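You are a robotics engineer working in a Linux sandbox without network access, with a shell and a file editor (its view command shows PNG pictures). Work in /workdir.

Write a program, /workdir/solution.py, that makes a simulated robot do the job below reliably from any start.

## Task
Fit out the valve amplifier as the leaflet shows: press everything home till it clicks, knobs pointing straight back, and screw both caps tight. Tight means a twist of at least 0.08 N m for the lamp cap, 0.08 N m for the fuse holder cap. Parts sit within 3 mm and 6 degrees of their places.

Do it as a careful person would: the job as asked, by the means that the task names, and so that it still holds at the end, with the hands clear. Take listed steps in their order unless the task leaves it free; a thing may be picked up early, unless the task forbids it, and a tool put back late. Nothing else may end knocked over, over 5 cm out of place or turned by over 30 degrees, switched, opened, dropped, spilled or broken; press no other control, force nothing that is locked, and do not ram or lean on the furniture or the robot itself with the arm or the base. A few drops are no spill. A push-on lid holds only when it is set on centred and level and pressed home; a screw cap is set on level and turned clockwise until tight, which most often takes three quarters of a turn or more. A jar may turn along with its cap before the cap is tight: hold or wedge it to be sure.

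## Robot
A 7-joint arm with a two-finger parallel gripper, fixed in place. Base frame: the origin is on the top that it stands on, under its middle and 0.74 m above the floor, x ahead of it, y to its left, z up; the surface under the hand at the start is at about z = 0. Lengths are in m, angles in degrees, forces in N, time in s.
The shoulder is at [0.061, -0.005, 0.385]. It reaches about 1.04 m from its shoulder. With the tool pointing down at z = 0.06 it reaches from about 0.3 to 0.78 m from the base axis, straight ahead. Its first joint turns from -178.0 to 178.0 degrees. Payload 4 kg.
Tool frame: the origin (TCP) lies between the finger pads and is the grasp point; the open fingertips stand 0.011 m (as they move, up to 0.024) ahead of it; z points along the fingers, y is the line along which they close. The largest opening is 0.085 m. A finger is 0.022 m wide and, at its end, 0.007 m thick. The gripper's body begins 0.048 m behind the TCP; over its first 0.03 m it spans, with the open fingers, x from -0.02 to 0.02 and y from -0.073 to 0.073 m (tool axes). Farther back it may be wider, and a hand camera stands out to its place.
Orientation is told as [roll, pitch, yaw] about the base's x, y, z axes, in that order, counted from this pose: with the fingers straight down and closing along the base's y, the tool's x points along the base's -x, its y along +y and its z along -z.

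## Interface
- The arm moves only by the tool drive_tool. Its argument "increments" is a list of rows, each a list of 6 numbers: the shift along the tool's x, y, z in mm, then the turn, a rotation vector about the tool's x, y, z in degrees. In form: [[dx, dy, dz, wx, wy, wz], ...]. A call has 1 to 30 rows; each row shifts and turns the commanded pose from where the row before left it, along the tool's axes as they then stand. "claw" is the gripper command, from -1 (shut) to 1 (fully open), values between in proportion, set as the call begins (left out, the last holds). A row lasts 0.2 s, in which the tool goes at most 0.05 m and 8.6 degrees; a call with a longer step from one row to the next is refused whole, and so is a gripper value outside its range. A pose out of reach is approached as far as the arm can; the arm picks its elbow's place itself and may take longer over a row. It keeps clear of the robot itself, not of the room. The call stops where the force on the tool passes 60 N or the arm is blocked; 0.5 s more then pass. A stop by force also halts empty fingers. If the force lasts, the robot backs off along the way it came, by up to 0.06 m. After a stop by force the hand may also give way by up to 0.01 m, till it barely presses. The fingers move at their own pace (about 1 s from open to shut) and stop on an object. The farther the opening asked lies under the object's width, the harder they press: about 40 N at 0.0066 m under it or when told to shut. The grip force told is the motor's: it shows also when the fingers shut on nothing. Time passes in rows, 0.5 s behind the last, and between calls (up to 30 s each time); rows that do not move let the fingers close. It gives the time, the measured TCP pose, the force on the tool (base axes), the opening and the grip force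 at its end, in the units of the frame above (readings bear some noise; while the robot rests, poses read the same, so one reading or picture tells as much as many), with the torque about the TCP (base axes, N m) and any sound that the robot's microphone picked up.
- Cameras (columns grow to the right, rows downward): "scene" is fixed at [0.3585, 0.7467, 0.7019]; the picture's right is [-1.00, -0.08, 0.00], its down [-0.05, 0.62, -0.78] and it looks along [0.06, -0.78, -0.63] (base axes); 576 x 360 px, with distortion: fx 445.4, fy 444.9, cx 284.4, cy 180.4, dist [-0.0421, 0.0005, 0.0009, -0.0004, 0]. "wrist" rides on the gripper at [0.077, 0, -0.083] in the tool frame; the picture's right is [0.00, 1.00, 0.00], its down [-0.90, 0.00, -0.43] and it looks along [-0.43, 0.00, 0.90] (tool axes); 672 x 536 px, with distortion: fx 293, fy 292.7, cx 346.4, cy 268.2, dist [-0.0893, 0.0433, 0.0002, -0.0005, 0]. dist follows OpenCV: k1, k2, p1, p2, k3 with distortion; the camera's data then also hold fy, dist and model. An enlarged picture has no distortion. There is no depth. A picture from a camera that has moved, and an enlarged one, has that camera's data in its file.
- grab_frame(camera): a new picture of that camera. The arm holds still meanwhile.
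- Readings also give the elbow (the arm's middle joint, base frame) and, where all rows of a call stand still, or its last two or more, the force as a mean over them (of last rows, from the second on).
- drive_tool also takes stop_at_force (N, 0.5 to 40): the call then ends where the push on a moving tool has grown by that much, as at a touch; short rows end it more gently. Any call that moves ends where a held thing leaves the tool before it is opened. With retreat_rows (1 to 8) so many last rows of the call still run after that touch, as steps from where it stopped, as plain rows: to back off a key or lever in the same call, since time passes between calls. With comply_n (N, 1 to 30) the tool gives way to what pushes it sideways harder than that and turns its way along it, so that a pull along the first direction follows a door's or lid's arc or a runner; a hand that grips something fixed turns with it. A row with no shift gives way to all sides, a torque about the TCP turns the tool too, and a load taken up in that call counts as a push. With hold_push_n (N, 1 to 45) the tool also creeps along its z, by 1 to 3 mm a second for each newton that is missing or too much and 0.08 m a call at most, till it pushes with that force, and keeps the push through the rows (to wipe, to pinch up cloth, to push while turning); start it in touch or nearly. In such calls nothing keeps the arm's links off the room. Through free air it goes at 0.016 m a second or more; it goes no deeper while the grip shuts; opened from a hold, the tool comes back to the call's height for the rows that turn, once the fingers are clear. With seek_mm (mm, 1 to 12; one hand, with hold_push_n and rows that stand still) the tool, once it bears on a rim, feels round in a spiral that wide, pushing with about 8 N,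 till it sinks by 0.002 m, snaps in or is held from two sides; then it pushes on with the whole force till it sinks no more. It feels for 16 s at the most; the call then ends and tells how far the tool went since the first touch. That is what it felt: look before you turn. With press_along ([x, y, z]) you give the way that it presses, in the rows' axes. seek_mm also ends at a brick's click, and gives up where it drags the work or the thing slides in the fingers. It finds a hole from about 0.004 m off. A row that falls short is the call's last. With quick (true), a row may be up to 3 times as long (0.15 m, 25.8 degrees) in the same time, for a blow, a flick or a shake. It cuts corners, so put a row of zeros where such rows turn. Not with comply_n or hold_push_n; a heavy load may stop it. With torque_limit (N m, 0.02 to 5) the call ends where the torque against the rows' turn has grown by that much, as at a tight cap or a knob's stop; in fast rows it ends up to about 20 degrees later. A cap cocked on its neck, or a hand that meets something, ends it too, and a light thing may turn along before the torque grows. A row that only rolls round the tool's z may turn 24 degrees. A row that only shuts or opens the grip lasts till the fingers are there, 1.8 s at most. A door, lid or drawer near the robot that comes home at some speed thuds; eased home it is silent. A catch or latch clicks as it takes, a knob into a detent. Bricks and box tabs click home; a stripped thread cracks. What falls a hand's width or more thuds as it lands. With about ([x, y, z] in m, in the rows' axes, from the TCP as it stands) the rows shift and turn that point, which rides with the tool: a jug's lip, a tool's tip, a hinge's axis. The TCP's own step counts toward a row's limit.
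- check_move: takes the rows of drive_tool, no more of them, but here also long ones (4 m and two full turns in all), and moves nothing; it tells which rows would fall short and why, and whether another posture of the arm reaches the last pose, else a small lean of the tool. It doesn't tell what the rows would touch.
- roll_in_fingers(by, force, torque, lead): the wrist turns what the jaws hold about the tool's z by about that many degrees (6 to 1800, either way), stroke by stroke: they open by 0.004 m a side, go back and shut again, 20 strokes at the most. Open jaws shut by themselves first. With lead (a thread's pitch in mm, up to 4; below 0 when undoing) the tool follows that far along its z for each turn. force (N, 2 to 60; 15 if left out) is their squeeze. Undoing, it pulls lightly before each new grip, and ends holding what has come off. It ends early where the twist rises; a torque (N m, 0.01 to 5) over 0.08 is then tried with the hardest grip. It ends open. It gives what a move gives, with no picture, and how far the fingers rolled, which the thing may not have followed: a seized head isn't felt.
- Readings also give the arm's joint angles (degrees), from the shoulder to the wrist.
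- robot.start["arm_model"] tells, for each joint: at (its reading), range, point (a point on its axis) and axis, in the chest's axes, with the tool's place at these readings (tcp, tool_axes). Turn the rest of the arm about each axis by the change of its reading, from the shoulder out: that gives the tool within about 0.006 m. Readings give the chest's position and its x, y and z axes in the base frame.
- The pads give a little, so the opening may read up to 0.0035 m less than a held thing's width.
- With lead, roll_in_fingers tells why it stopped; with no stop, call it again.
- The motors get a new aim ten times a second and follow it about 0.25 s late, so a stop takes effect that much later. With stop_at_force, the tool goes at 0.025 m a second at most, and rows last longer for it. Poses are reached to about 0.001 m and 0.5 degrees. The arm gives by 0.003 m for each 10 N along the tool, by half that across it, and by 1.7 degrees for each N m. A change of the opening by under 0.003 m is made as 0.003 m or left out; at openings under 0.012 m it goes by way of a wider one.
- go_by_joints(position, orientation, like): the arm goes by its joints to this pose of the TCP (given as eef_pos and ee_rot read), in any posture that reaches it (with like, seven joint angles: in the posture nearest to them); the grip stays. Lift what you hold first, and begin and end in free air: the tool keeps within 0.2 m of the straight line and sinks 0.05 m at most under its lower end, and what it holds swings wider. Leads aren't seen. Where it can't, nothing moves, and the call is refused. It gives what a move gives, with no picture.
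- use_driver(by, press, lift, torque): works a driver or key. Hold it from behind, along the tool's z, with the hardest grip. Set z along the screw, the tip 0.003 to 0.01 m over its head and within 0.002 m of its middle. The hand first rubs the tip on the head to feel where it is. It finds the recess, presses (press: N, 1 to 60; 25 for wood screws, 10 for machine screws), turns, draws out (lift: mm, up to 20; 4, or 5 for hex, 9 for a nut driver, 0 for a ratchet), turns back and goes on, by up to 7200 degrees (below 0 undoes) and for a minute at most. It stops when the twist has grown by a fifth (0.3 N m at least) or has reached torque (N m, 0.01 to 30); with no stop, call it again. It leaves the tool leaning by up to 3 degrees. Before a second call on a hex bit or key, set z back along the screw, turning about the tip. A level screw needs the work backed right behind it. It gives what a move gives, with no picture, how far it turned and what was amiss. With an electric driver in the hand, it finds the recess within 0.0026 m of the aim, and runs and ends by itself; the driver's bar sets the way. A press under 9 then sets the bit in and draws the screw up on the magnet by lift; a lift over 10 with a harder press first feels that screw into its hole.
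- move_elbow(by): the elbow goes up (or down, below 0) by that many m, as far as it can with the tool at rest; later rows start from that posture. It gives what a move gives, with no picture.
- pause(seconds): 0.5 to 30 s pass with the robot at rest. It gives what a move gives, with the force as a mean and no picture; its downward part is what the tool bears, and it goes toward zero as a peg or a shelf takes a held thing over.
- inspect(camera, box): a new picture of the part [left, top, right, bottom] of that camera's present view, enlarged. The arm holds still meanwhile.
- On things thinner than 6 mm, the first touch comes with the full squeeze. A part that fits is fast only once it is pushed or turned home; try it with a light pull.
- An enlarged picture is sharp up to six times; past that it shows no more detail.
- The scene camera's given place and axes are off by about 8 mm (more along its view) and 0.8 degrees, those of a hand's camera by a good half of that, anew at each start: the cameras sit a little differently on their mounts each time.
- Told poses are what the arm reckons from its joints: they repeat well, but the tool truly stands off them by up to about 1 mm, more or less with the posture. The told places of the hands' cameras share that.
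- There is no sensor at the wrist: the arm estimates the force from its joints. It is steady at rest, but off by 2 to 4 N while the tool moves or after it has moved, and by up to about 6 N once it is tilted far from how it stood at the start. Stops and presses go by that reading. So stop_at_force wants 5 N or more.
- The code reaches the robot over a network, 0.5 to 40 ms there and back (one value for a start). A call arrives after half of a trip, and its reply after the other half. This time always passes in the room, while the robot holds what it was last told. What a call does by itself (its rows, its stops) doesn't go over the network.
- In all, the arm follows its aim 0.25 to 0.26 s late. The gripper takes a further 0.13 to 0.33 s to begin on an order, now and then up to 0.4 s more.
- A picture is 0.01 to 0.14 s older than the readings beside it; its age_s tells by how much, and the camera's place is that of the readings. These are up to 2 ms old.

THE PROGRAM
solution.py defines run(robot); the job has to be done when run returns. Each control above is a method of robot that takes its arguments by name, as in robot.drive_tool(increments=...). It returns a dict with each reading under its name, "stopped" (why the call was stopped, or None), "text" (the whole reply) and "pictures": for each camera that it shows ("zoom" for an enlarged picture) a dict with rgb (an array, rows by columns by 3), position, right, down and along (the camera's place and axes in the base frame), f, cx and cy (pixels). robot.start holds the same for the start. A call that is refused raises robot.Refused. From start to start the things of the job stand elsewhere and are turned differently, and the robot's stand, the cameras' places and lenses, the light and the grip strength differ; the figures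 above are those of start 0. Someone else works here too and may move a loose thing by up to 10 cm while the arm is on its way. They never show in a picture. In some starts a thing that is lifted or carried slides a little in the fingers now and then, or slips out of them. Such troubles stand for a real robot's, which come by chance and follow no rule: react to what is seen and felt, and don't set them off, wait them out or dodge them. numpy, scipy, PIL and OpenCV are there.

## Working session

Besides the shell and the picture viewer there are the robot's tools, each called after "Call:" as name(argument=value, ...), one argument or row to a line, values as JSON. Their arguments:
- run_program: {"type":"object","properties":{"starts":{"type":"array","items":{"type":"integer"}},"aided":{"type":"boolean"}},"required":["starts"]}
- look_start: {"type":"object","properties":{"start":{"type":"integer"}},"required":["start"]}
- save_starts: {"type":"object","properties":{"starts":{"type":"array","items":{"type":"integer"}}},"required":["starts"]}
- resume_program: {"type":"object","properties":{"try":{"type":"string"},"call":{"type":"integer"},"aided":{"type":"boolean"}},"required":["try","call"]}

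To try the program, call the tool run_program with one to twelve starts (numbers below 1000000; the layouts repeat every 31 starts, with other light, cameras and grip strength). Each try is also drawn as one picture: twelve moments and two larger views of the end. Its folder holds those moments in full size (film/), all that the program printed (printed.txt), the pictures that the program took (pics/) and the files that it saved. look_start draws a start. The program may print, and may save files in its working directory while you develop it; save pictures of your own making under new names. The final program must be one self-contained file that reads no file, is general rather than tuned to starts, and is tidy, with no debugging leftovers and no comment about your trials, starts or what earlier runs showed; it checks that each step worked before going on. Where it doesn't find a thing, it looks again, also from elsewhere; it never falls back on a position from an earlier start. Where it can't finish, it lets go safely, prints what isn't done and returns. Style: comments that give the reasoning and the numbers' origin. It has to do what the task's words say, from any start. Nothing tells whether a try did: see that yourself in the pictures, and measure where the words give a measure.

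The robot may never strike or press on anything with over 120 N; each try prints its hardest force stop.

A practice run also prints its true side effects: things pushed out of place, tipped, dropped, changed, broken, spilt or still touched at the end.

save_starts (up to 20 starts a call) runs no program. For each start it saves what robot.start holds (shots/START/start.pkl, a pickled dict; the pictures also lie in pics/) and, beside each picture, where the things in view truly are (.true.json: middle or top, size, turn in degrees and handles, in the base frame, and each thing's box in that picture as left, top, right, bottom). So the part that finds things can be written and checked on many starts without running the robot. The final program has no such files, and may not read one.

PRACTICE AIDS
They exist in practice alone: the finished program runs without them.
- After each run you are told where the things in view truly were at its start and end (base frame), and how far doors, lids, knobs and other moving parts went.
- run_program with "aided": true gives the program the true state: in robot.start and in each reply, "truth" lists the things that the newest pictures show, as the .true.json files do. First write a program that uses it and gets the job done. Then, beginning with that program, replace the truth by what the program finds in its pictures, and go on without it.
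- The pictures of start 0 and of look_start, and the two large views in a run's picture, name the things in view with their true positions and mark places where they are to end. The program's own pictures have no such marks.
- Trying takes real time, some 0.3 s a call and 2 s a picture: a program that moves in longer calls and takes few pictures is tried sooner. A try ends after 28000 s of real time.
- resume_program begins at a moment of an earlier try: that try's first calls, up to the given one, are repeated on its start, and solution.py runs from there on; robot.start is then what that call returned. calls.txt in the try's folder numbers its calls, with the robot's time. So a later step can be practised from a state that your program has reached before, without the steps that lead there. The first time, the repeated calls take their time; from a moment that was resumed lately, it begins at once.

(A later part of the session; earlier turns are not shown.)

```bash
cd /workdir; cat src/10_geometry.py src/20_robot.py src/25_pictures.py src/30_things.py src/35_parts.py
```

```text
import collections
import contextlib
import functools
import itertools
from dataclasses import dataclass, field

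import cv2
import numpy as np
from scipy.spatial.transform import Rotation

MM = 1e-3
X, Y, UP = np.eye(3)
POINTING_DOWN = np.diag([-1.0, 1.0, -1.0])  # the tool's axes at roll = pitch = yaw = 0


class Trouble(Exception):
    """A step did not work out. Around `place`, if given, things may not be as they were."""

    def __init__(self, what, place=None):
        super().__init__(what)
        self.place = place


class Dropped(Trouble):
    """The part in the hand has slipped out."""


# --------------------------------------------------------------------------------------
# Geometry. Lengths are in m and angles in degrees, save in tables marked as mm.
# --------------------------------------------------------------------------------------

def dot(a, b):
    return np.einsum("...i,...i->...", a, b)


def norm(v):
    return np.sqrt(dot(v, v))


def unit(v):
    v = np.asarray(v, float)
    return v / np.maximum(norm(v), 1e-12)[..., None]


def apply(rot, v):
    return np.einsum("...ij,...j->...i", rot, v)


def turn(rotvec):
    """Rotation matrices for rotation vectors, in any array shape."""
    rotvec = np.array(rotvec, float)
    flat = Rotation.from_rotvec(rotvec.reshape(-1, 3), degrees=True).as_matrix()
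    return flat.reshape(rotvec.shape + (3,))


def about(axis, angle):
    """Rotation matrices about one unit axis, for an array of angles."""
    angle = np.radians(angle)[..., None, None]
    cross = np.cross(np.eye(3), axis)
    return np.eye(3) + np.sin(angle) * cross + (1 - np.cos(angle)) * (cross @ cross)


def rotvec_of(rot):
    return Rotation.from_matrix(rot).as_rotvec(degrees=True)


def heading(angle):
    a = np.radians(angle)
    return np.stack([np.cos(a), np.sin(a), 0 * a], -1)


def bearing(v):
    v = np.asarray(v)
    return np.degrees(np.arctan2(v[..., 1], v[..., 0]))


def wrap(angle):
    return (angle + 180) % 360 - 180


def angle_between(a, b):
    return np.degrees(np.arccos(np.clip(dot(unit(a), unit(b)), -1, 1)))


def frame_along(axis):
    """Axes whose z is `axis`; x and y stay as near the base's as a plain tilt leaves them."""
    side = np.cross(UP, axis)
    side = np.where(norm(side)[..., None] < 1e-9, X, side)
    return turn(unit(side) * angle_between(UP, axis)[..., None])


def least_turn(a, b):
    """The smallest rotation that takes one direction into another."""
    return turn(unit(np.cross(a, b)) * angle_between(a, b))


def grid(*axes):
    """All combinations of the given values, one flat array for each argument."""
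    return [a.ravel() for a in np.meshgrid(*[np.asarray(a, float) for a in axes], indexing="ij")]


class Pose:
    """A place and its axes, or an array of them."""

    def __init__(self, pos=(0, 0, 0), rot=np.eye(3)):
        pos, rot = np.asarray(pos, float), np.asarray(rot, float)
        shape = np.broadcast_shapes(pos.shape[:-1], rot.shape[:-2])
        self.pos = np.broadcast_to(pos, shape + (3,))
        self.rot = np.broadcast_to(rot, shape + (3, 3))

    def __matmul__(self, other):
        return Pose(self.pos + apply(self.rot, other.pos), self.rot @ other.rot)

    def __getitem__(self, index):
        return Pose(self.pos[index], self.rot[index])

    def __len__(self):
        return len(self.pos)

    def __bool__(self):
        return True

    @property
    def axis(self):
        return self.rot[..., 2]

    @property
    def yaw(self):
        return bearing(self.rot[..., 0])

    def inverse(self):
        back = np.swapaxes(self.rot, -1, -2)
        return Pose(-apply(back, self.pos), back)

    def shifted(self, by):
        return Pose(self.pos + by, self.rot)

    def turned(self, rot, pivot):
        return Pose(pivot + apply(rot, self.pos - pivot), rot @ self.rot)

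    def place(self, points):
        """Points given in these axes, in the outer ones (for an array of poses: pose by point)."""
        points = np.asarray(points, float)
        pos = self.pos if points.ndim == 1 else self.pos[..., None, :]
        return points @ np.swapaxes(self.rot, -1, -2) + pos

    def local(self, points):
        return (points - self.pos) @ self.rot

    def toward(self, other, share):
        """Poses at these shares of the straight way to another pose."""
        share = np.asarray(share, float)[..., None]
        return Pose(self.pos + share * (other.pos - self.pos),
                    self.rot @ turn(share * rotvec_of(self.rot.T @ other.rot)))


HALF_TURN = Pose(rot=about(UP, 180.0))


def level_pose(x, y, z, yaw):
    return Pose(np.stack(np.broadcast_arrays(x, y, z), -1), about(UP, yaw))


# --------------------------------------------------------------------------------------
# The arm's links and the hand's shape
# --------------------------------------------------------------------------------------

# Link lengths and sideways offsets follow from the joint axes in robot.start["arm_model"].
SHOULDER = np.array([0.060, 0.0, 0.385])
UPPER_ARM, FOREARM, WRIST_TO_TCP = 0.4208, 0.3143, 0.3098
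SHOULDER_ASIDE, ELBOW_ASIDE = -0.0118, 0.0128
# The joints' ranges, less some room for corrections. The elbow (joint 4, 145 degrees) keeps
# the wrist 0.245 m from the shoulder, so places near the base need a leaning tool.
JOINT_LIMIT = np.array([165, 118, 165, 142, 160, 110, 165])


def tool_pose(q):
    """The tool's pose at these joint angles."""
    q = np.moveaxis(np.asarray(q, float), -1, 0)
    shoulder = about(UP, q[0]) @ about(Y, q[1])
    upper = shoulder @ about(UP, -q[2])
    fore = upper @ about(Y, q[3])
    rot = fore @ about(UP, -q[4]) @ about(Y, q[5]) @ about(UP, 180 - q[6])
    return Pose(SHOULDER + SHOULDER_ASIDE * shoulder[..., 1] + upper @ [0, ELBOW_ASIDE, UPPER_ARM]
                + FOREARM * fore[..., 2] + WRIST_TO_TCP * rot[..., 2], rot)


def all_postures(tool, swivels):
    """Joint angles for tool poses: (pose, choice, joint), with joint 3 at each of `swivels` and
    the wrist bent either way; and how awkward each is (infinite where it is out of range)."""
    wrist = (tool.pos - WRIST_TO_TCP * tool.axis - SHOULDER)[..., None, :]
    s3, c3 = np.sin(np.radians(swivels)), np.cos(np.radians(swivels))
    # The wrist's distance from the shoulder is a * cos(q4) + b * sin(q4) + a constant.
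    a, b = 2 * UPPER_ARM * FOREARM, -2 * SHOULDER_ASIDE * FOREARM * s3
    rest = (dot(wrist, wrist) - UPPER_ARM ** 2 - FOREARM ** 2 - SHOULDER_ASIDE ** 2
            - ELBOW_ASIDE ** 2 - 2 * SHOULDER_ASIDE * ELBOW_ASIDE * c3)
    q4 = np.arctan2(b, a) + np.arccos(np.clip(rest / np.hypot(a, b), -1, 1))
    ahead = FOREARM * np.sin(q4) * c3 + ELBOW_ASIDE * s3
    aside = SHOULDER_ASIDE + ELBOW_ASIDE * c3 - FOREARM * np.sin(q4) * s3
    out = np.sqrt(np.maximum(dot(wrist[..., :2], wrist[..., :2]) - aside ** 2, 0))
    q1 = bearing(wrist) - np.degrees(np.arctan2(aside, out))
    q2 = np.degrees(np.arctan2(out, wrist[..., 2])
                    - np.arctan2(ahead, UPPER_ARM + FOREARM * np.cos(q4)))
    q3, q4 = swivels + 0 * q4, np.degrees(q4)
    fore = about(UP, q1) @ about(Y, q2) @ about(UP, -q3) @ about(Y, q4)
    m = np.swapaxes(fore, -1, -2) @ tool.rot[..., None, :, :]
    q5, q6 = -bearing(m[..., 2]), angle_between(m[..., 2], UP)
    q7 = 180 - np.degrees(np.arctan2(m[..., 2, 1], -m[..., 2, 0]))
    q = wrap(np.concatenate([np.stack([q1, q2, q3, q4, q5, q6, q7], -1),
                             np.stack([q1, q2, q3, q4, q5 + 180, -q6, q7 + 180], -1)], -2))
    # A straight wrist is harmless while joint 6 can still pitch the tool (joint 5 near 0).
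    nimble = np.hypot(np.sin(np.radians(q[..., 5])), 0.4 * np.cos(np.radians(q[..., 4])))
    room = JOINT_LIMIT - np.abs(q)
    cost = ((q[..., 2] / 40) ** 2 + (q[..., 4] / 110) ** 2 + 4 * np.maximum(0, 0.4 - nimble)
            + (np.maximum(0, 1 - room[..., 3:] / [6, 25, 25, 25]) ** 2).sum(-1))
    fine = (room > 0).all(-1) & (q[..., 3] > 15) & (nimble > 0.2) & (np.tile(out, 2) > 0.05)
    return q, np.where(fine, cost, np.inf)


def posture(tool, near=None):
    """The handiest joint angles for tool poses, and their cost; `near` favours like angles."""
    q, cost = all_postures(tool, np.array([0, 5, -5, 11, -11, 19, -19, 29, -29, 41, -41, 55, -55.]))
    if near is not None:
        cost = cost + norm(q - near) / 60
    best = cost.argmin(-1)[..., None]
    return (np.take_along_axis(q, best[..., None], -2)[..., 0, :],
            np.take_along_axis(cost, best, -1)[..., 0])


def tip_reach(width):
    """How far the fingertips stand ahead of the TCP: they swing on links 57.5 mm long, which
    gives the 11 mm (open) to 24 mm (nearly shut) that the robot's description names."""
    return np.sqrt(0.0575 ** 2 - (width / 2 - 0.0057) ** 2) - 0.033


def hand_blocks(width):
    """The hand as convex blocks: (corners in the tool's frame, spacing of test points).
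    Sizes in mm, from the robot's description and from pictures of the hand."""
    gap, tip = width / 2 / MM, tip_reach(width) / MM
    swing = np.arcsin(37 / 57.5) - np.arcsin((gap - 5.7) / 57.5)
    knuckle_y, knuckle_z = 30.6 + 31.8 * np.cos(swing - 0.13), -83.5 + 31.8 * np.sin(swing - 0.13)
    finger = [  # two cross-sections each: (half width in x, least y, greatest y, z); spacing
        ((11, gap, gap + 7, tip), (11, gap, gap + 7.5, tip - 11), 3.7),
        ((11, gap, gap + 12, tip - 11), (11, gap, gap + 15, tip - 34), 6),
        ((14, gap, gap + 17, tip - 34), (14, gap + 2, gap + 31, tip - 46), 8),
        ((20, gap + 1, gap + 14, tip - 41), (20, 6, 22, -78), 11),
        ((14, gap + 18, gap + 31, tip - 48), (14, knuckle_y - 7, knuckle_y + 9, knuckle_z - 6), 11)]
    blocks = []
    for (near, far, spacing), side in itertools.product(finger, (1, -1)):
        blocks.append(([(x * half, side * y, z) for half, low, high, z in (near, far)
                        for y in (low, high) for x in (-1, 1)], spacing))
    for (xs, ys, zs), spacing in [
            (((-20, 20), (-42, 42), (-62, -90)), 13),     # palm
            (((-36, 36), (-38, 38), (-80, -140)), 16),    # the gripper's round base
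            (((-54, -36), (-16, 16), (-84, -120)), 12),   # plug opposite the camera
            (((36, 66), (-8, 8), (-88, -118)), 14),       # camera's bracket
            (((62, 99), (-15, 15), (-76, -113)), 12),     # camera
            (((36, 76), (-47, 47), (-140, -182)), 20)]:   # housing on the wrist
        blocks.append(([(x, y, z) for z in zs for y in ys for x in xs], spacing))
    return [(np.array(corners, float) * MM, spacing * MM) for corners, spacing in blocks]


def clustered(balls, size=20):
    """Balls (x, y, z, radius) in compact groups of equal size, by halving again and again."""
    if len(balls) <= size:
        return np.resize(balls, (1, size, 4))
    balls = balls[balls[:, np.ptp(balls[:, :3], axis=0).argmax()].argsort()]
    half = size * -(-len(balls) // (2 * size))
    return np.concatenate([clustered(balls[:half], size), clustered(balls[half:], size)])


@functools.lru_cache(64)
def hand_balls(width):
    """Groups of balls that cover the hand and the wrist, for tests of clearance.
    Coarser blocks get larger balls, so that nothing slips through between them."""
    balls = []
    for corners, spacing in hand_blocks(width):
        cube = corners.reshape(2, 2, 2, 3)
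        counts = [int(np.ceil(norm(np.diff(cube, axis=k)).max() / spacing)) + 1 for k in range(3)]
        shares = np.stack(grid(*[np.linspace(0, 1, n) for n in counts]), -1)
        shares = shares[((shares == 0) | (shares == 1)).any(1)]
        weights = [np.stack([1 - s, s], -1) for s in shares.T]
        points = np.einsum("na,nb,nc,abcd->nd", *weights, cube)
        balls.append(np.c_[points, np.full(len(points), max(0, spacing - 4 * MM) / 4)])
    wrist = [(0, 0, -z, 0.048) for z in np.arange(0.16, 0.28, 0.025)] + [(0, 0, -WRIST_TO_TCP, 0.075)]
    return np.concatenate([clustered(np.vstack(balls)), clustered(np.array(wrist))])


# --------------------------------------------------------------------------------------
# Pictures
# --------------------------------------------------------------------------------------

# The wrist camera as it is told, in the tool's frame (columns: right, down, along).
CAMERA_MOUNT = Pose([0.077, 0, -0.083], about(Y, -25.47) @ about(UP, 90))

# Colours are judged after the chassis's cream plate has been balanced to PLATE_RGB. A hue is
# 100 * log(red / green) and 100 * log(blue / green); shade moves it along the line given here.
PLATE_RGB = np.array([175, 170, 137])
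HUES = {"grey": ((-7, 4), (5, -12)), "brass": ((10, -62), (38, -160)), "rust": ((40, -42), (55, -65)),
        "red": ((75, 0), (170, 0)), "bench": ((13, -32), (40, -88)), "rack": ((18, -19), (33, -48)),
        "felt": ((-19, -22), (-45, -17)), "cloth": ((-21, 24), (-65, 70)),
        "maroon": ((28, 0), (55, -15)), "plate": ((3, -24), (8, -32))}
GREY, BRASS, RUST, RED, WOOD, BLACK = range(6)  # a picture's tints; wood is bench or rack
HUE_RANGE = 170


@functools.cache
def hue_table():
    """For each hue, how like it is to each of HUES (0 to 1)."""
    steps = np.arange(-HUE_RANGE, HUE_RANGE + 1)
    hues = np.stack(np.meshgrid(steps, steps, indexing="ij"), -1)[:, :, None]
    start, end = np.moveaxis(np.array(list(HUES.values()), float), 1, 0)
    share = np.clip(dot(hues - start, end - start) / dot(end - start, end - start), 0, 1)
    likeness = np.exp(-norm(hues - start - share[..., None] * (end - start)) / 3)
    return (likeness / likeness.sum(-1, keepdims=True)).astype(np.float32)


def sample(image, px):
    """Bilinear samples of an image at pixel places of any array shape; 0 outside it."""
    flat = px.reshape(-1, 2).astype(np.float32)
    padded = np.zeros((-(-max(len(flat), 1) // 256) * 256, 2), np.float32)
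    padded[:len(flat)] = flat
    values = cv2.remap(image, padded.reshape(-1, 256, 2), None, cv2.INTER_LINEAR)
    return values.reshape(len(padded), -1)[:len(flat)].reshape(px.shape[:-1] + image.shape[2:])


@dataclass
class Calibration:
    mount_error: Pose = field(default_factory=Pose)  # takes the told camera pose to the true one
    plate_rgb: tuple = tuple(PLATE_RGB)              # the plate's colour in today's light

    def balanced(self, rgb):
        return (rgb * (PLATE_RGB / self.plate_rgb)).astype(np.float32)

    def likeness(self, rgb):
        """How like each of HUES these colours are."""
        logs = 100 * np.log(self.balanced(rgb) + 5)  # the 5 keeps grain from colouring dark places
        red, blue = (np.clip(logs[..., k] - logs[..., 1], -HUE_RANGE, HUE_RANGE).round().astype(int)
                     for k in (0, 2))
        return hue_table()[red + HUE_RANGE, blue + HUE_RANGE]


class Picture:
    """A picture from the wrist camera, taken with the fingers `width` apart. What it shows
    within `margin` of the fingers is not used."""

    def __init__(self, data, calibration, width, margin=3 * MM):
        self.rgb, self.calibration = np.asarray(data["rgb"]), calibration
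        axes = np.stack([data["right"], data["down"], data["along"]], -1)
< truncated lines 350-412 >
...ps):
    """Signed distance from the gaps to a solid's faces along its own axes."""
    return (np.sqrt(sum(np.maximum(gap, 0) ** 2 for gap in gaps))
            + np.minimum(functools.reduce(np.maximum, gaps), 0))


def coordinates(pose, points):
    """The x, y and z of points in a pose's axes, as three arrays."""
    local = pose.rot.T @ points.reshape(-1, 3).T - (pose.pos @ pose.rot)[:, None]
    return local.reshape((3,) + points.shape[:-1])


class Box:
    def __init__(self, frame, low, high):
        """`low` and `high` are opposite corners in the frame's axes, in mm."""
        low, high = np.array(low) * MM, np.array(high) * MM
        self.pose, self.half = frame @ Pose((low + high) / 2), (high - low) / 2
        self.top = self.pose.pos[2] + self.half[2]

    def distance(self, points):
        return outside(*(np.abs(c) - half for c, half in zip(coordinates(self.pose, points), self.half)))

    def corners(self):
        return self.pose.place(np.stack(grid(*[(-1, 1)] * 3), -1) * self.half)


class Rod:
    def __init__(self, frame, x, y, radius, low, high):
        """A cylinder along the frame's z, in mm."""
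        self.pose = frame @ Pose(np.array([x, y, (low + high) / 2]) * MM)
        self.half = np.array([radius, (high - low) / 2]) * MM

    def distance(self, points):
        x, y, z = coordinates(self.pose, points)
        return outside(np.sqrt(x * x + y * y) - self.half[0], np.abs(z) - self.half[1])

    def corners(self):
        around, end = grid(range(0, 360, 30), (-1, 1))
        return self.pose.place(self.half[0] * heading(around) + np.outer(end, UP) * self.half[1])


class Turned:
    def __init__(self, frame, radii, heights):
        """A shape turned about the frame's z, in mm. Its distances are rough but right in sign."""
        self.pose, self.radii, self.heights = frame, radii * MM, heights * MM

    def distance(self, points):
        (x, y, z), half = coordinates(self.pose, points), self.heights[-1] / 2
        return outside(np.hypot(x, y) - np.interp(z, self.heights, self.radii), np.abs(z - half) - half)


def distance_to(solids, points):
    return functools.reduce(np.minimum, (solid.distance(points) for solid in solids),
                            np.full(points.shape[:-1], np.inf))


def clearance(solids, poses, groups, enough=15 * MM, hopeless=-np.inf):
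    """The least gap between the solids and groups of balls that ride with each of the poses.
    Gaps above `enough` or below `hopeless` are not worked out exactly."""
    gaps = np.full(len(poses), enough)
    if not len(poses):
        return gaps
    middles = groups[..., :3].mean(1)
    spans = (norm(groups[..., :3] - middles[:, None]) + groups[..., 3]).max(1)
    middles, centre = poses.place(middles), poses.pos.mean(0)
    low, high = middles.min(0), middles.max(0)  # of each group over all poses
    for solid in sorted(solids, key=lambda solid: solid.distance(centre)):
        near = np.flatnonzero(solid.distance((low + high) / 2) - norm(high - low) / 2 - spans < enough)
        open_poses = np.flatnonzero(gaps > hopeless)
        if len(near) and len(open_poses):
            rough = solid.distance(middles[open_poses[:, None], near])
            gaps[open_poses] = np.minimum(gaps[open_poses], (rough + spans[near]).min(1))
            pose, group = np.nonzero(rough - spans[near] < gaps[open_poses, None])
            pose, group = open_poses[pose], near[group]
            exact = solid.distance(poses[pose].place(groups[group, :, :3])) - groups[group, :, 3]
            np.minimum.at(gaps, pose, exact.min(1))
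    return gaps


def in_sight(solids, points, eye):
    """Whether no solid stands between the points and the eye. Low things hide only what is close."""
    steps = np.array([2.5, 4, 6, 9, 13, 18, 24, 31, 40, 50, 62, 76]) * MM
    way = points[:, None] + unit(eye - points)[:, None] * steps[:, None]
    middle = way.reshape(-1, 3).mean(0)
    span = norm(way - middle).max()
    return distance_to([s for s in solids if s.distance(middle) < span], way).min(1) > -0.3 * MM


# --------------------------------------------------------------------------------------
# The things of the job. All sizes are in mm, measured in pictures from several sides.
# --------------------------------------------------------------------------------------

def ring(x, y, z, radius, spacing):
    """Points and tangents of a level circle, given in mm."""
    out = heading(np.linspace(0, 360, max(12, int(2 * np.pi * radius / spacing)), endpoint=False))
    return (np.array([x, y, z]) + radius * out) * MM, np.cross(UP, out)


def rectangle(x, y, z, length, width, spacing):
    """Points and tangents of a level rectangle about (x, y), given in mm."""
    points, tangents = [], []
    for along, across, run, off in ((X, Y, length, width), (Y, X, width, length)):
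        steps = np.linspace(2 - run / 2, run / 2 - 2, max(2, int(run / spacing)))[:, None]
        for side in (-1, 1):
            points.append(np.array([x, y, z]) + steps * along + side * off / 2 * across)
            tangents.append(np.tile(along, (len(steps), 1)))
    return np.vstack(points) * MM, np.vstack(tangents)


def joined(edges):
    return tuple(np.vstack(column) for column in zip(*edges))


@dataclass(eq=False)
class Fixture:
    """Something that stands on the bench and holds parts. Its frame lies on the bench top."""
    name: str
    hue: str      # of its main face
    top: float    # height of its main face
    size: tuple   # length and width
    edges: tuple  # points and tangents of the edges that pictures show
    boxes: list = field(default_factory=list)  # (low corner, high corner)
    rods: list = field(default_factory=list)   # (x, y, radius, bottom, top)

    def slabs(self, pose):
        x, y = np.array(self.size) / 2
        return [Box(pose, *box) for box in [((-x, -y, 0), (x, y, self.top))] + self.boxes]

    def solids(self, pose):
        return self.slabs(pose) + [Rod(pose, *rod) for rod in self.rods]

    def face(self, pose):
        """Points all over the main face."""
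        x, y = grid(*[np.arange(8 - side / 2, side / 2 - 7, 6) for side in self.size])
        return pose.place(np.c_[x, y, 0 * x + self.top] * MM)


# The chassis: x runs from the GAIN end to the FUSE end, y to the back (the transformers' side).
SHAFTS = [(-155 + 44 * i, -68) for i in range(6)]
PREAMP_SOCKETS = [(-150, -2), (-95, -2), (-40, -2)]
BIG_SOCKETS = [(25, -2), (87, -2), (150, -2)]
LAMP_HOLDER, FUSE_HOLDER = (115, -68), (162, -68)
CHASSIS = Fixture(
    "chassis", "plate", 52, (380, 200),
    joined([rectangle(0, 0, 52, 372, 192, 5)]
           + [ring(*at, *zr, 3) for at in PREAMP_SOCKETS for zr in ((52, 16.4), (70, 11.8))]
           + [ring(*at, *zr, 3) for at in BIG_SOCKETS for zr in ((52, 20), (64.4, 16), (62.8, 10.4))]
           + [ring(*at, 63.6, 3, 2) for at in SHAFTS]
           + [ring(*LAMP_HOLDER, *zr, 3) for zr in ((58, 11), (66, 8), (64.8, 5.2))]
           + [ring(*FUSE_HOLDER, *zr, 3) for zr in ((52, 10.5), (68, 10.5), (76, 7))]
           + [ring(-60, 68, 101.6, 16.4, 3)]
           + [ring(x, y, 52.5, 3, 2) for x in (-180, 180) for y in (-90, 90)]),
    boxes=[((-18, 47, 52), (48, 94, 108)), ((85, 44, 52), (165, 96, 114))],
    rods=([(*at, 12.3, 52, 70) for at in PREAMP_SOCKETS] + [(*at, 16, 52, 64.5) for at in BIG_SOCKETS]
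          + [(*at, 3, 52, 65) for at in SHAFTS] + [(-60, 68, 16.5, 52, 102)]
          + [(*LAMP_HOLDER, 11, 52, 58), (*LAMP_HOLDER, 8, 52, 66),
             (*FUSE_HOLDER, 10.5, 52, 68), (*FUSE_HOLDER, 7, 52, 76)]))

# The felt tray, with a drilled block for the fuse and the bulb at its front.
FUSE_HOLE, BULB_HOLE = (30, -72), (70, -72)
TRAY = Fixture("tray", "felt", 8, (196, 186),
               joined([rectangle(0, 0, 8, 192, 182, 4), rectangle(50, -72, 18, 76, 28, 3)]),
               boxes=[((12, -86, 8), (88, -58, 18))])

# The wooden rack for the valves, with the small holes at its front.
SMALL_HOLES = [(x, -32) for x in (-60, 0, 60)]
LARGE_HOLES = [(x, 30) for x in (-60, 0, 60)]
RACK = Fixture("rack", "rack", 20, (176, 124), rectangle(0, 0, 20, 176, 124, 3))


@dataclass(eq=False)
class Kind:
    """A kind of part. All are turned shapes; a part's frame has its origin at the foot (the end
    that goes in) and z toward the top. A knob's x is its pointer."""
    name: str
    profile: list  # (radius, height) from the foot to the top
    rims: list     # (radius, height) of the circles that show as edges
    bands: list    # (tint, from height, to height)

    def __post_init__(self):
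        self.radii, self.heights = np.array(self.profile, float).T
        self.length, self.radius = self.heights[-1], self.radii.max()
        self.spacing = self.radius / 5
        self.rim_edges = joined([ring(0, 0, z, r, self.spacing) for r, z in self.rims])
        # Points along the closed profile, with their normals: radius, height, outward, upward.
        corners, contour = np.array([(0, 0), *self.profile, (0, self.length)], float), []
        for a, b in zip(corners, corners[1:]):
            count = int(np.ceil(norm(b - a) / self.spacing))
            contour += [(*(a + (b - a) * (k + 0.5) / count), *(unit(b - a)[::-1] * [1, -1]))
                        for k in range(count)]
        self.contour = np.array(contour)
        skin = []  # points and normals all over the surface, and the band that each is in
        for r, z, outward, upward in self.contour:
            points = ring(0, 0, z, r, self.spacing)[0]
            band = next((k for k, (_, low, high) in enumerate(self.bands) if low <= z <= high), -1)
            skin.append((points, unit(points * [1, 1, 0]) * outward + UP * upward,
                         np.full((len(points), 1), band)))
        self.skin = joined(skin)
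        levels = np.unique(np.r_[self.heights, np.arange(0, self.length, 7)])
        self.hull = np.vstack([ring(0, 0, z, self.radius_at(z - 1e-6, z + 1e-6), 7)[0] for z in levels])
        self.balls = clustered(np.c_[self.hull, np.zeros(len(self.hull))])

    def radius_at(self, *heights):
        return np.max([np.interp(z, self.heights, self.radii, 0, 0) for z in heights], 0)

    def solids(self, pose):
        """Cylinders that enclose the part, one from each step of the profile to the next."""
        steps = [0, *self.heights[1:][np.diff(self.heights) == 0], self.length]
        return [Rod(pose, 0, 0, self.radius_at(*np.linspace(low + 0.1, high - 0.1, 9)), low, high)
                for low, high in zip(steps, steps[1:])]

    def shape(self, pose=Pose()):
        return Turned(pose, self.radii, self.heights)

    def edges(self, eye):
        """Points and tangents of the rims, and of the two flanks as an eye there sees them."""
        r, z, outward, upward = self.contour[self.contour[:, 2] > 0.3].T
        facing = (r - upward / outward * (eye[2] / MM - z)) / max(norm(eye[:2]) / MM, 1e-3)
        r, z, outward, upward, facing = (a[np.abs(facing) < 0.9, None]
                                         for a in (r, z, outward, upward, facing))
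        sides = [heading(bearing(eye) + way * np.degrees(np.arccos(facing[:, 0]))) for way in (1, -1)]
        return joined([self.rim_edges] + [((r * side + z * UP) * MM, outward * UP - upward * side)
                                          for side in sides])


def valve(name, length):
    """The large valves differ only in length and in the colour of the base."""
    return functools.partial(
        Kind, name, [(9.8, 0), (9.8, 11), (16, 11), (16, 32), (14.2, 32), (14.2, length - 9),
                     (10, length - 3), (2, length)],
        [(16, 11.5), (16, 31.5), (12.6, 38.3), (12.6, length - 17.8)])


KNOB = Kind("knob", [(12.2, 0), (12.2, 2.5), (10.3, 2.5), (10.1, 18)],
            [(12.2, 1.2), (10, 18)], [(BLACK, 0, 18)])
FUSE = Kind("fuse", [(3.15, 0), (3.15, 32)],
            [(3.15, 0), (3.15, 6), (3.15, 26), (3.15, 32)], [(GREY, 0, 32)])
BULB = Kind("bulb", [(4.6, 0), (4.6, 13.5), (5, 13.5), (5.3, 15.5), (5.3, 21.5), (4.2, 25), (1.5, 26.5)],
            [(4.6, 0), (4.7, 13.5)], [(BRASS, 0, 13), (GREY, 14, 26.5)])
FUSE_CAP = Kind("fuse cap", [(10.4, 0), (10.4, 20.4)],
                [(10.4, 0), (7.3, 0), (10.2, 20.4)], [(BLACK, 0, 20.4)])
LAMP_CAP = Kind("lamp cap", [(11.3, 0), (11.3, 22), (10.2, 22), (10, 24.5), (7.2, 28), (2, 30)],
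                [(11.3, 0), (8.3, 0), (10.8, 22)], [(GREY, 0, 21), (RED, 22.5, 30)])
PREAMP = Kind("preamp valve", [(6.4, 0), (6.4, 7), (10.3, 7), (10.3, 47), (7.3, 52.3), (1.5, 55)],
              [(10, 7), (9, 14.5), (9, 37)], [(GREY, 12, 55)])
SHIELD = Kind("shield", [(14.4, 0), (14.4, 62)], [(14.4, 0), (14.4, 62), (6, 62)], [(GREY, 0, 62)])
POWER = valve("power valve", 81)([(BLACK, 11, 32), (GREY, 36, 81)])
RECTIFIER = valve("rectifier", 91)([(RUST, 11, 32), (GREY, 36, 91)])


@dataclass(eq=False)
class Seat:
    """A place for a part on a fixture. The heights are those of the part's foot."""
    kind: Kind
    fixture: Fixture
    at: tuple
    mouth: float  # where it begins to go in or on
    snug: float   # where it stops going by itself
    home: float   # where it ends up


# The job, in the leaflet's order. The heights were felt out with the parts in the hand.
SEATS = ([Seat(KNOB, CHASSIS, at, 65, 56.3, 55) for at in SHAFTS]
         + [Seat(FUSE, CHASSIS, FUSE_HOLDER, 76, 52, 52), Seat(BULB, CHASSIS, LAMP_HOLDER, 66, 53.3, 52),
            Seat(FUSE_CAP, CHASSIS, FUSE_HOLDER, 84, 71, 68.7),
            Seat(LAMP_CAP, CHASSIS, LAMP_HOLDER, 78, 61.1, 58.8)]
         + [Seat(PREAMP, CHASSIS, at, 70, 59, 53) for at in PREAMP_SOCKETS]
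         + [Seat(SHIELD, CHASSIS, at, 108, 62, 54) for at in PREAMP_SOCKETS]
         + [Seat(kind, CHASSIS, at, 64.4, 61.9, 53.3)
            for kind, at in zip((POWER, POWER, RECTIFIER), BIG_SOCKETS)])
CAPS = (FUSE_CAP, LAMP_CAP)

# Where the parts are kept, unless they have toppled.
STORES = ([Seat(KNOB, TRAY, at, 8, 8, 8)
           for at in ((-68, 18), (-6, 18), (56, 18), (-56, -25), (6, -25), (68, -25))]
          + [Seat(FUSE, TRAY, FUSE_HOLE, 18, 8, 8), Seat(BULB, TRAY, BULB_HOLE, 18, 8, 8),
             Seat(FUSE_CAP, TRAY, (-22, -70), 8, 8, 8), Seat(LAMP_CAP, TRAY, (-70, -70), 8, 8, 8)]
          + [Seat(SHIELD, TRAY, (x, 68), 8, 8, 8) for x in (-65, 0, 65)]
          + [Seat(PREAMP, RACK, at, 20, 13, 13) for at in SMALL_HOLES]
          + [Seat(kind, RACK, at, 20, 9, 9) for kind, at in zip((POWER, POWER, RECTIFIER), LARGE_HOLES)])


@dataclass(eq=False)
class Part:
    kind: Kind
    pose: Pose
    seat: Seat = None      # on the chassis, once it has been put there
    clicked: bool = False

    @property
    def middle(self):
        return self.pose.place([0, 0, self.kind.length / 2 * MM])

    @property
    def top(self):
        return self.pose.place([0, 0, self.kind.length * MM])

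    @property
    def lying(self):
        return abs(self.pose.axis[2]) < 0.7

    @property
    def upright(self):
        return self.pose.axis[2] >= 0.7
```

```bash
cd /workdir; sed -n 52,119p src/25_pictures.py; cat src/40_vision.py src/50_arm.py src/55_bench.py
```

```text
        return hue_table()[red + HUE_RANGE, blue + HUE_RANGE]


class Picture:
    """A picture from the wrist camera, taken with the fingers `width` apart. What it shows
    within `margin` of the fingers is not used."""

    def __init__(self, data, calibration, width, margin=3 * MM):
        self.rgb, self.calibration = np.asarray(data["rgb"]), calibration
        axes = np.stack([data["right"], data["down"], data["along"]], -1)
        self.told = Pose(data["position"], Rotation.from_matrix(axes).as_matrix())
        self.tool = self.told @ CAMERA_MOUNT.inverse()
        self.pose = self.told @ calibration.mount_error
        self.focal = np.array([data["f"], data.get("fy", data["f"])])
        self.centre = np.array([data["cx"], data["cy"]]) - 0.5  # told from the pixels' corners
        self.dist = np.array(data.get("dist", np.zeros(5)), float)
        self.size = np.array(self.rgb.shape[1::-1])
        hand = self.covered([self.tool.place(corners) for corners, _ in hand_blocks(width)[:12]], margin)
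        self.open = np.pad(255 * (1 - hand)[4:-4, 4:-4], 4)
        tone = self.tone()
        dx, dy = (cv2.Sobel(tone, -1, *order, scale=1 / 8) for order in ((1, 0), (0, 1)))
        self.tensor = np.dstack([dot(dx, dx), dot(dx, dy), dot(dy, dy)])
        self.grain = max(float(np.median(np.sqrt(self.tensor[..., 0] + self.tensor[..., 2]))), 0.03)

    def tone(self):
        """The square root of the brightness, which evens out edges in shade and in glare."""
        return cv2.GaussianBlur(np.sqrt(self.rgb.astype(np.float32)), (0, 0), 0.7)

    def tints(self):
        """For each pixel, how grey, brass, rust, red, wood and black it is (0 to 255)."""
        rgb = cv2.GaussianBlur(self.rgb.astype(np.float32), (0, 0), 0.8)
        like = self.calibration.likeness(rgb)
        black = like[..., GREY] * np.clip((85 - self.calibration.balanced(rgb)[..., 1]) / 30, 0, 1)
        wood = like[..., WOOD] + like[..., WOOD + 1]
        return (255 * np.dstack([like[..., :WOOD], wood, black])).astype(np.uint8)

    def project(self, points, pose=None):
        local = (pose or self.pose).local(points)
        xy = np.clip(local[..., :2] / np.maximum(local[..., 2:], 1e-3), -3, 3)
        if self.dist.any():
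            k1, k2, p1, p2 = self.dist[:4]
            r2 = np.minimum(dot(xy, xy), 3)[..., None]
            xy = xy * (1 + k1 * r2 + k2 * r2 ** 2 + 2 * (xy @ [p2, p1])[..., None]) + r2 * [p2, p1]
        return xy * self.focal + self.centre

    def pixel_size(self, point):
        return self.pose.local(point)[..., 2] / self.focal[0]

    def covered(self, bodies, margin):
        """Which pixels show one of these convex bodies, each given by its corners."""
        mask = np.zeros(self.rgb.shape[:2], np.uint8)
        for corners in bodies:
            points = (corners[:, None] + margin * np.vstack([np.eye(3), -np.eye(3)])).reshape(-1, 3)
            px = self.project(points[self.pose.local(points)[:, 2] > 5 * MM])
            if len(px) > 2:
                cv2.fillConvexPoly(mask, cv2.convexHull(px.round().astype(np.int32)), 1)
        return mask

    def shows(self, px):
        return sample(self.open, px) == 255

    def colours(self, points):
        """The colours of those points that lie in the picture."""
        px = self.project(points)
        return sample(self.rgb, px[self.shows(px)])


# --------------------------------------------------------------------------------------
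# Finding and fitting edges
# --------------------------------------------------------------------------------------

def edge_normals(picture, points, tangents, pose=None):
    """Pixel places of edge points, and the unit normals of the edges there."""
    px = picture.project(points, pose)
    along = unit(picture.project(points + 0.1 * MM * tangents, pose) - px)
    return px, along[..., ::-1] * [1, -1]


def edge_strength(picture, px, normals):
    """How steeply the picture changes across the normals, less what it changes along the edges."""
    xx, xy, yy = np.moveaxis(sample(picture.tensor, px), -1, 0)
    nx, ny = np.moveaxis(normals, -1, 0)
    across = xx * nx * nx + 2 * xy * nx * ny + yy * ny * ny
    return np.sqrt(np.maximum(0, 3 * across - 2 * (xx + yy)))


class EdgeScan:
    """The edges that a picture shows within `reach` (mm) of a model's, along their normals."""

    def __init__(self, picture, state, x, edges, spread, reach):
        pose, camera = state(x, picture)
        points, tangents = edges(picture, pose)
        px, normals = edge_normals(picture, pose.place(points), tangents @ pose.rot.T, camera)
        seen = picture.shows(px)
        self.count = seen.sum()
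        if self.count < 4:
            return
        points, px, normals = points[seen], px[seen], normals[seen]
        self.per_mm = MM / np.median(picture.pixel_size(pose.place(points)))
        self.reach = max(reach * self.per_mm, 1.5)
        offsets = np.arange(-np.ceil(self.reach + 1), np.ceil(self.reach + 1) + 0.1, 0.5)
        strength = edge_strength(picture, px[:, None] + offsets[:, None] * normals[:, None],
                                 normals[:, None])
        before, here, after = strength[:, :-2], strength[:, 1:-1], strength[:, 2:]
        self.peaks = np.where((here > before) & (here >= after), here, 0)
        self.offsets = offsets[1:-1] + np.clip(
            0.25 * (after - before) / np.maximum(2 * here - before - after, 1e-9), -0.5, 0.5)
        self.weights = self.peaks ** 2 / (self.peaks ** 2 + (3 * picture.grain) ** 2)
        # Pixels that each point moves along its normal when a parameter changes by its spread.
        nudged = [state(x + step, picture) for step in np.diag(spread * 1e-3)]
        self.slopes = 1e3 * np.transpose([dot(picture.project(p.place(points), c) - px, normals)
                                          for p, c in nudged])

    def nearest(self):
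        """For each point, the offset (pixels) of the best edge near it, and its weight (0 to 1)."""
        best = (np.sqrt(self.peaks) * np.exp(-(self.offsets / self.reach) ** 2)).argmax(1)
        return self.offsets[np.arange(self.count), best], self.weights[np.arange(self.count), best]

    def agreement(self, steps, within):
        """For each step of the parameters, the weight of the points that land near an edge."""
        width = max(within * self.per_mm, 0.8) * 2
        columns = np.arange(self.weights.shape[1])
        near = np.minimum(self.weights[::2] @ np.exp(-((columns - columns[:, None]) / width) ** 2), 1)
        index = np.clip(2 * self.slopes[::2] @ steps.T + columns.mean() + 0.5, 0, columns[-1])
        return np.take_along_axis(near, index.astype(int), 1).sum(0)


def best_step(scans, size):
    """The step (in spreads) that lays most points on edges, by random trials that close in on the
    best ones. Unlike least squares it is not caught by streaks and flutes near the true edges."""
    random, steps = np.random.default_rng(0), np.zeros((1, size))
    for scatter, within in ((1, 0.9), (0.35, 0.6), (0.15, 0.4), (0.07, 0.3)):
        steps = np.resize(steps, (1500, size)) + scatter * random.normal(size=(1500, size))
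        score = sum(scan.agreement(steps, within) for scan in scans)
        steps = steps[np.argsort(-score * np.exp(-0.01 * dot(steps, steps)))[:30]]
    return steps[0]


def fit_edges(pictures, state, edges, spread, reaches, search=False):
    """Fits a model's edges to pictures, by weighted least squares with ever smaller reach.

    state(x, picture) gives the model's pose and the camera's for parameters x, which start at
    0 and are expected to stay within `spread`. edges(picture, pose) gives the points and
    tangents in sight, in the model's frame. `reaches` are the distances in mm that an edge may
    be off, round by round; with `search` the first round tries the whole spread.
    Returns x and the share of points that lie on an edge.
    """
    spread = np.asarray(spread, float)
    x, support = np.zeros(len(spread)), 0.0
    for number, reach in enumerate(reaches):
        scans = [EdgeScan(picture, state, x, edges, spread, reach) for picture in pictures]
        scans = [scan for scan in scans if scan.count >= 4]
        if not scans:
            return x, 0.0
        if search and number == 0:
            x = spread * best_step(scans, len(x))
            continue
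        rows, gaps, weights, hits = [], [], [], []
        for scan in scans:
            offsets, weight = scan.nearest()
            # Neighbouring points share their errors, so each counts as good to 2/3 of the reach.
            rows.append(scan.slopes / (scan.reach / 1.5))
            gaps.append(offsets / (scan.reach / 1.5))
            weights.append(weight)
            hits.append(weight * (np.abs(offsets) < max(0.4 * scan.per_mm, 1.0)))
        rows, gaps, weights = np.vstack(rows), np.concatenate(gaps), np.concatenate(weights)
        step = np.zeros(len(x))
        for _ in range(4):
            trusted = rows.T * (weights / (1 + (2 * (gaps - rows @ step)) ** 2))
            step = np.linalg.solve(trusted @ rows + np.eye(len(x)), trusted @ gaps - x / spread)
        x, support = x + step * spread, float(np.concatenate(hits).mean())
    return x, support


class Plan:
    """A level grid over part of the bench, onto which pictures are laid as if seen from above."""

    def __init__(self, middle, half, cell):
        self.middle, self.cell, self.low = middle, cell, middle[:2] - half
        self.count = int(round(2 * half / cell))
        steps = np.arange(self.count) * cell
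        self.xy = self.low + np.stack(np.meshgrid(steps, steps), -1)

    def index(self, points):
        """Column and row (as fractions) of points."""
        return (np.asarray(points)[..., :2] - self.low) / self.cell

    def lay(self, picture, z):
        """The picture's tones on the level plane at this height, and where it shows that plane."""
        px = picture.project(np.dstack([self.xy, np.full(self.xy.shape[:2], z)]))
        blur = 0.4 * self.cell / max(picture.pixel_size(np.r_[self.xy.mean((0, 1)), z]), 1e-5)
        tone = cv2.GaussianBlur(picture.tone(), (0, 0), np.clip(blur, 0.1, 3))
        return sample(tone, px), picture.shows(px)

    def edge_field(self, pictures, z):
        """Mean edge direction of the pictures on a plane, as a vector of twice the angle (so an
        edge's sign does not count). Its length nears 1 for any clear edge, whatever the contrast."""
        total, views = 0, 0
        for picture in pictures:
            tone, seen = self.lay(picture, z)
            seen = cv2.erode(seen.astype(np.uint8), np.ones((5, 5)))
            dx, dy = (cv2.Sobel(tone, -1, *order, scale=1 / 8) for order in ((1, 0), (0, 1)))
            xx, xy, yy = dot(dx, dx), dot(dx, dy), dot(dy, dy)
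            total = total + np.dstack([xx - yy, 2 * xy]) * (seen / (xx + yy + 0.25 ** 2))[..., None]
            views = views + seen
        return (total / np.maximum(views, min(len(pictures), 1.5))[..., None]).astype(np.float32)

    def match(self, field, edges, yaws):
        """For each cell, the best agreement (up to 1) of a flat pattern of edges, and its yaw."""
        points, tangents = edges
        half = int(norm(points[:, :2]).max() / self.cell) + 2
        best, best_yaw = np.full(field.shape[:2], -1, np.float32), np.zeros(field.shape[:2])
        for yaw in yaws:
            column, row = np.round((points @ about(UP, yaw).T)[:, :2] / self.cell).astype(int).T + half
            doubled = heading(2 * (bearing(tangents) + yaw + 90)) / len(points)
            score = 0
            for channel in range(2):
                kernel = np.zeros((2 * half + 1,) * 2, np.float32)
                np.add.at(kernel, (row, column), doubled[:, channel])
                score = score + cv2.filter2D(field[..., channel], -1, kernel,
                                             borderType=cv2.BORDER_CONSTANT)
            best_yaw[score > best] = yaw
            best = np.maximum(best, score)
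        return best, best_yaw

    def peaks(self, score, apart, most):
        """Rows and columns of the highest cells that are at least `apart` from higher ones."""
        size = 2 * int(apart / self.cell) + 1
        rows, columns = np.nonzero((score == cv2.dilate(score, np.ones((size, size)))) & (score > 0))
        order = np.argsort(-score[rows, columns])[:most]
        return list(zip(rows[order], columns[order]))


def moved_level(pose, x):
    """A pose shifted by x[:3] (mm) and turned about the upright by x[3]."""
    return Pose(pose.pos + x[:3] * MM, about(UP, x[3]) @ pose.rot)


def fixture_edges(fixture, others=()):
    """The `edges` function of fit_edges for a fixture; what is in sight is worked out once."""
    in_view = {}

    def edges(picture, pose):
        if picture not in in_view:
            in_view[picture] = in_sight(fixture.solids(pose) + list(others),
                                        pose.place(fixture.edges[0]), picture.pose.pos)
        return tuple(column[in_view[picture]] for column in fixture.edges)
    return edges


def fit_fixture(pictures, fixture, pose, others=(), shift=2.0, rise=0.05):
    """A fixture's pose after fitting its edges, and the share of them that was found.
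    Its place is known to about `shift` and `rise` (mm) beforehand."""
    x, support = fit_edges(pictures, lambda x, picture: (moved_level(pose, x), picture.pose),
                           fixture_edges(fixture, others), [shift, shift, rise, shift / 2.5],
                           (3 * shift, shift / 2 + 0.5, 1, 0.6), search=True)
    return moved_level(pose, x), support


def face_share(pictures, fixture, pose):
    """How much of a fixture's face has its own hue."""
    like = np.vstack([p.calibration.likeness(p.colours(fixture.face(pose))) for p in pictures])
    return like[:, list(HUES).index(fixture.hue)].sum() / max(len(like), 100)


def search_fixture(pictures, fixture, plan, bench, others=(), rise=0.05):
    """The best-fitting pose of a fixture anywhere on the plan, and its support."""
    field = plan.edge_field(pictures, bench + fixture.top * MM)
    field = cv2.GaussianBlur(field, (0, 0), 0.8)
    low = np.abs(fixture.edges[0][:, 2] / MM - fixture.top) < 14
    score, yaws = plan.match(field, tuple(column[low] for column in fixture.edges), np.arange(0, 360, 2))
    poses = [level_pose(*plan.xy[cell], bench, yaws[cell]) for cell in plan.peaks(score, 0.02, 6)]
    # The chassis is the first thing sought, before colours can be judged.
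    poses = [pose for pose in poses if fixture is CHASSIS or face_share(pictures, fixture, pose) > 0.4]
    fits = [fit_fixture(pictures, fixture, pose @ flip, others, 3, rise)
            for pose in poses[:2] for flip in (Pose(), HALF_TURN)]
    return max(fits, key=lambda fit: fit[1], default=(None, 0))


def calibrate(pictures, chassis, others):
    """The camera's true place on its mount, and the chassis's pose, from pictures of the chassis
    taken with the tool turned and leaning different ways. Also gives the edges' support."""
    def mount_error(x):
        return Pose(x[4:7] * MM, turn(x[7:10]))

    x, support = fit_edges(
        pictures, lambda x, picture: (moved_level(chassis, x), picture.told @ mount_error(x)),
        fixture_edges(CHASSIS, others), [10, 10, 0.1, 2, 5, 5, 5, 0.6, 0.6, 0.6],
        (12, 9, 7, 5, 4, 3, 2, 1.5, 1, 0.7, 0.5, 0.5))
    return mount_error(x), moved_level(chassis, x), support


# --------------------------------------------------------------------------------------
# Driving the arm
# --------------------------------------------------------------------------------------

FULLY_OPEN = 0.085
STILL = [0.0] * 6


class Arm:
    """The robot's controls in terms of poses. All poses are in the frame that the wrist camera's
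    told places are in; the tool's readings stand off that by a small constant, which is added."""

    def __init__(self, robot):
        self.robot, self.reading = robot, robot.start
        self.calibration = Calibration()
        self.offset = np.zeros(3)
        self.offset = (Picture(robot.start["pictures"]["wrist"], self.calibration, FULLY_OPEN).tool.pos
                       - self.tool.pos)
        self.lens = robot.start["pictures"]["wrist"]
        self.clicks = 0

    @property
    def tool(self):
        rot = Rotation.from_euler("xyz", self.reading["ee_rot"], degrees=True).as_matrix()
        return Pose(self.reading["eef_pos"] + self.offset, rot @ POINTING_DOWN)

    @property
    def joints(self):
        return np.array(self.reading["joint angles"], float)

    @property
    def width(self):
        return float(self.reading["width"])

    def call(self, control, **arguments):
        self.reading = getattr(self.robot, control)(**arguments)
        self.clicks += any(sound in str(self.reading.get("heard")) for sound in ("snap", "click"))
        if "left the tool" in (self.reading["stopped"] or ""):
            raise Dropped("the part slipped out of the fingers", self.tool.pos)
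        return self.reading

    def follow(self, poses, rest=0, **options):
        """Drives through the poses, one row each. Returns why it was stopped, or None.
        Rows count from the measured pose, so whatever the last move left over is made up."""
        steps = [a.inverse() @ b for a, b in zip([self.tool, *poses], poses)]
        rows = [[*map(float, step.pos / MM), *map(float, rotvec_of(step.rot))] for step in steps]
        rows += [STILL] * rest
        for first in range(0, len(rows), 30):
            stopped = self.call("drive_tool", increments=rows[first:first + 30], **options)["stopped"]
            if stopped:
                return stopped
        return None

    def glide(self, goal, step=0.03, **options):
        """Drives straight to a pose in rows of at most `step`."""
        return self.follow(list(straight_way(self.tool, goal, step)), **options)

    def settle(self, goal, within=0.35 * MM):
        """The joints stick and slip by up to 1 mm, so steer out what a move left over."""
        for _ in range(4):
            if norm((goal.pos - self.tool.pos) * [1, 1, 0.5]) < within:
                break
            self.follow([self.tool.toward(goal, 0.8)], rest=1)

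    def set_posture(self, goal, q):
        """Goes to a pose by the joints, which unlike rows also sets the elbow and the wrist."""
        angles = Rotation.from_matrix(goal.rot @ POINTING_DOWN).as_euler("xyz", degrees=True)
        try:
            return self.call("go_by_joints", position=(goal.pos - self.offset).tolist(),
                             orientation=angles.tolist(), like=q.tolist())["stopped"]
        except self.robot.Refused:  # the present posture will have to do
            return self.glide(goal)

    def open_to(self, width):
        self.follow([], rest=1, claw=float(np.clip(2 * width / FULLY_OPEN - 1, -1, 1)))

    def push_down(self, force, poses=(), rest=0, **options):
        """Bears straight down with this force, at rest or while following the poses."""
        along = (-UP @ self.tool.rot).tolist()
        return self.follow(poses, rest, hold_push_n=force, press_along=along, **options)

    def picture(self):
        data = self.robot.grab_frame(camera="wrist")["pictures"]["wrist"]
        return Picture(data, self.calibration, self.width)

    def pixels(self, points, tool):
        """Where points lie in the wrist camera's picture at tool poses, distortion aside."""
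        local = (tool @ CAMERA_MOUNT @ self.calibration.mount_error).inverse().place(points)
        xy = local[..., :2] / np.maximum(local[..., 2:], 1e-3)
        return xy * self.lens["f"] + [self.lens["cx"], self.lens["cy"]]

    def close_up(self, point, radius, margin=3 * MM):
        """An enlarged picture of the ball about a point."""
        camera = self.tool @ CAMERA_MOUNT
        rim = point + radius * np.vstack([camera.rot.T[:2], -camera.rot.T[:2]])
        middle = np.array([self.lens["cx"], self.lens["cy"]])
        xy = (self.pixels(rim, self.tool) - middle) / self.lens["f"]
        r2 = np.minimum(dot(xy, xy), 2)[:, None]
        px = middle + self.lens["f"] * xy * (1 + self.lens["dist"][0] * r2 + self.lens["dist"][1] * r2 ** 2)
        size = np.array(self.lens["rgb"].shape[1::-1])
        # Past six times an enlarged picture shows no more detail.
        half = size / 2 * np.clip((np.ptp(px, axis=0) / size).max(), 1 / 6, 0.9)
        middle = np.clip((px.min(0) + px.max(0)) / 2, half, size - half)
        box = np.round(np.r_[middle - half, middle + half]).astype(int).tolist()
        data = self.robot.inspect(camera="wrist", box=box)["pictures"]["zoom"]
        return Picture(data, self.calibration, self.width, margin)


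# --------------------------------------------------------------------------------------
# What is known of the bench
# --------------------------------------------------------------------------------------

# The robot's own foot plate, its column, and the post on the plate.
ROBOT_STAND = [Box(Pose(), (-90, -133, 0), (123, 215, 103)), Rod(Pose(), 60, 0, 62, 0, 460),
               Rod(Pose(), -30, 170, 45, 0, 900)]
SQUARE = 0.03


class Bench:
    def __init__(self):
        self.level = 0.0  # height of the bench top
        self.poses = {}   # of the fixtures found so far
        self.parts = []   # all known parts, but for one in the hand
        self.clutter = []  # solids for whatever else lies about
        self.bare = set()  # the squares of a grid of side SQUARE where the bare bench top was seen

    def row(self):
        """The chassis's frame, turned about if need be so that y points away from the robot."""
        chassis = self.poses[CHASSIS]
        facing = chassis.local(SHOULDER)[1] < 0
        return chassis if facing else chassis @ HALF_TURN

    def leaflet_room(self):
        """All the space in which the leaflet may stand: behind the chassis, leaning back."""
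        if CHASSIS not in self.poses:
            return [Box(Pose(), (-2000, -2000, 0), (2000, 2000, 280))]
        return [Box(self.row() @ Pose([0, 0.11, 0], about(X, -26.0)), (-290, 0, 0), (290, 150, 320))]

    def part_solids(self, *without):
        return [solid for part in self.parts if part not in without for solid in part.kind.solids(part.pose)]

    def things(self, *without):
        """The solids of the fixtures and of the parts."""
        return ([solid for fixture, pose in self.poses.items() for solid in fixture.solids(pose)]
                + self.part_solids(*without))

    def solids(self, *without):
        return [self.all_below(0)] + ROBOT_STAND + self.things(*without)

    def all_below(self, height):
        return Box(Pose([0, 0, self.level]), (-2000, -2000, -500), (2000, 2000, height))

    def ground(self, points):
        """The height of the face that something would rest on at these places."""
        height = np.full(np.shape(points)[:-1], self.level)
        for fixture, pose in self.poses.items():
            for box in fixture.slabs(pose):
                over = (np.abs(box.pose.local(points)) <= box.half)[..., :2].all(-1)
                height = np.where(over, np.maximum(height, box.top), height)
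        return height

    def lay_down(self, kind, middle, yaw):
        """The pose in which a part comes to rest on its side, its top toward `yaw`: of all slopes,
        the one that brings its middle lowest. That also covers one that hangs over an edge."""
        heights = np.arange(0.01, kind.length, 0.5)
        along, slopes = (heights - kind.length / 2) * MM, np.arange(-25, 25.1, 0.5)
        needed = self.ground(middle + np.outer(along, heading(yaw))) + kind.radius_at(heights) * MM
        lift = (needed - np.outer(np.tan(np.radians(slopes)), along)).max(1) + 2e-6 * np.abs(slopes)
        rot = about(UP, yaw) @ about(Y, 90 - slopes[lift.argmin()])
        return Pose([*middle[:2], lift.min()], rot) @ Pose([0, 0, -kind.length / 2 * MM])

    def place(self, seat, height):
        """The pose of a part in a seat, its foot at this height (mm) and its x to the back."""
        return self.poses[seat.fixture] @ level_pose(*np.array([*seat.at, height]) * MM, 90.0)

    def occupant(self, seat):
        return next((part for part in self.parts if part.seat is seat), None)

    def vacant(self, seat):
        point = self.place(seat, seat.mouth + 3).pos
        return all(part.kind.shape(part.pose).distance(point) > seat.kind.radius * MM for part in self.parts)

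    def move(self, fixture, pose):
        """Notes a fixture's newly measured pose. What is on it has gone along with it."""
        if fixture in self.poses:
            old = self.poses[fixture]
            for part in self.parts:
                if (np.abs(old.local(part.middle)[:2]) < np.array(fixture.size) / 2 * MM).all():
                    part.pose = pose @ old.inverse() @ part.pose
        self.poses[fixture] = pose
```

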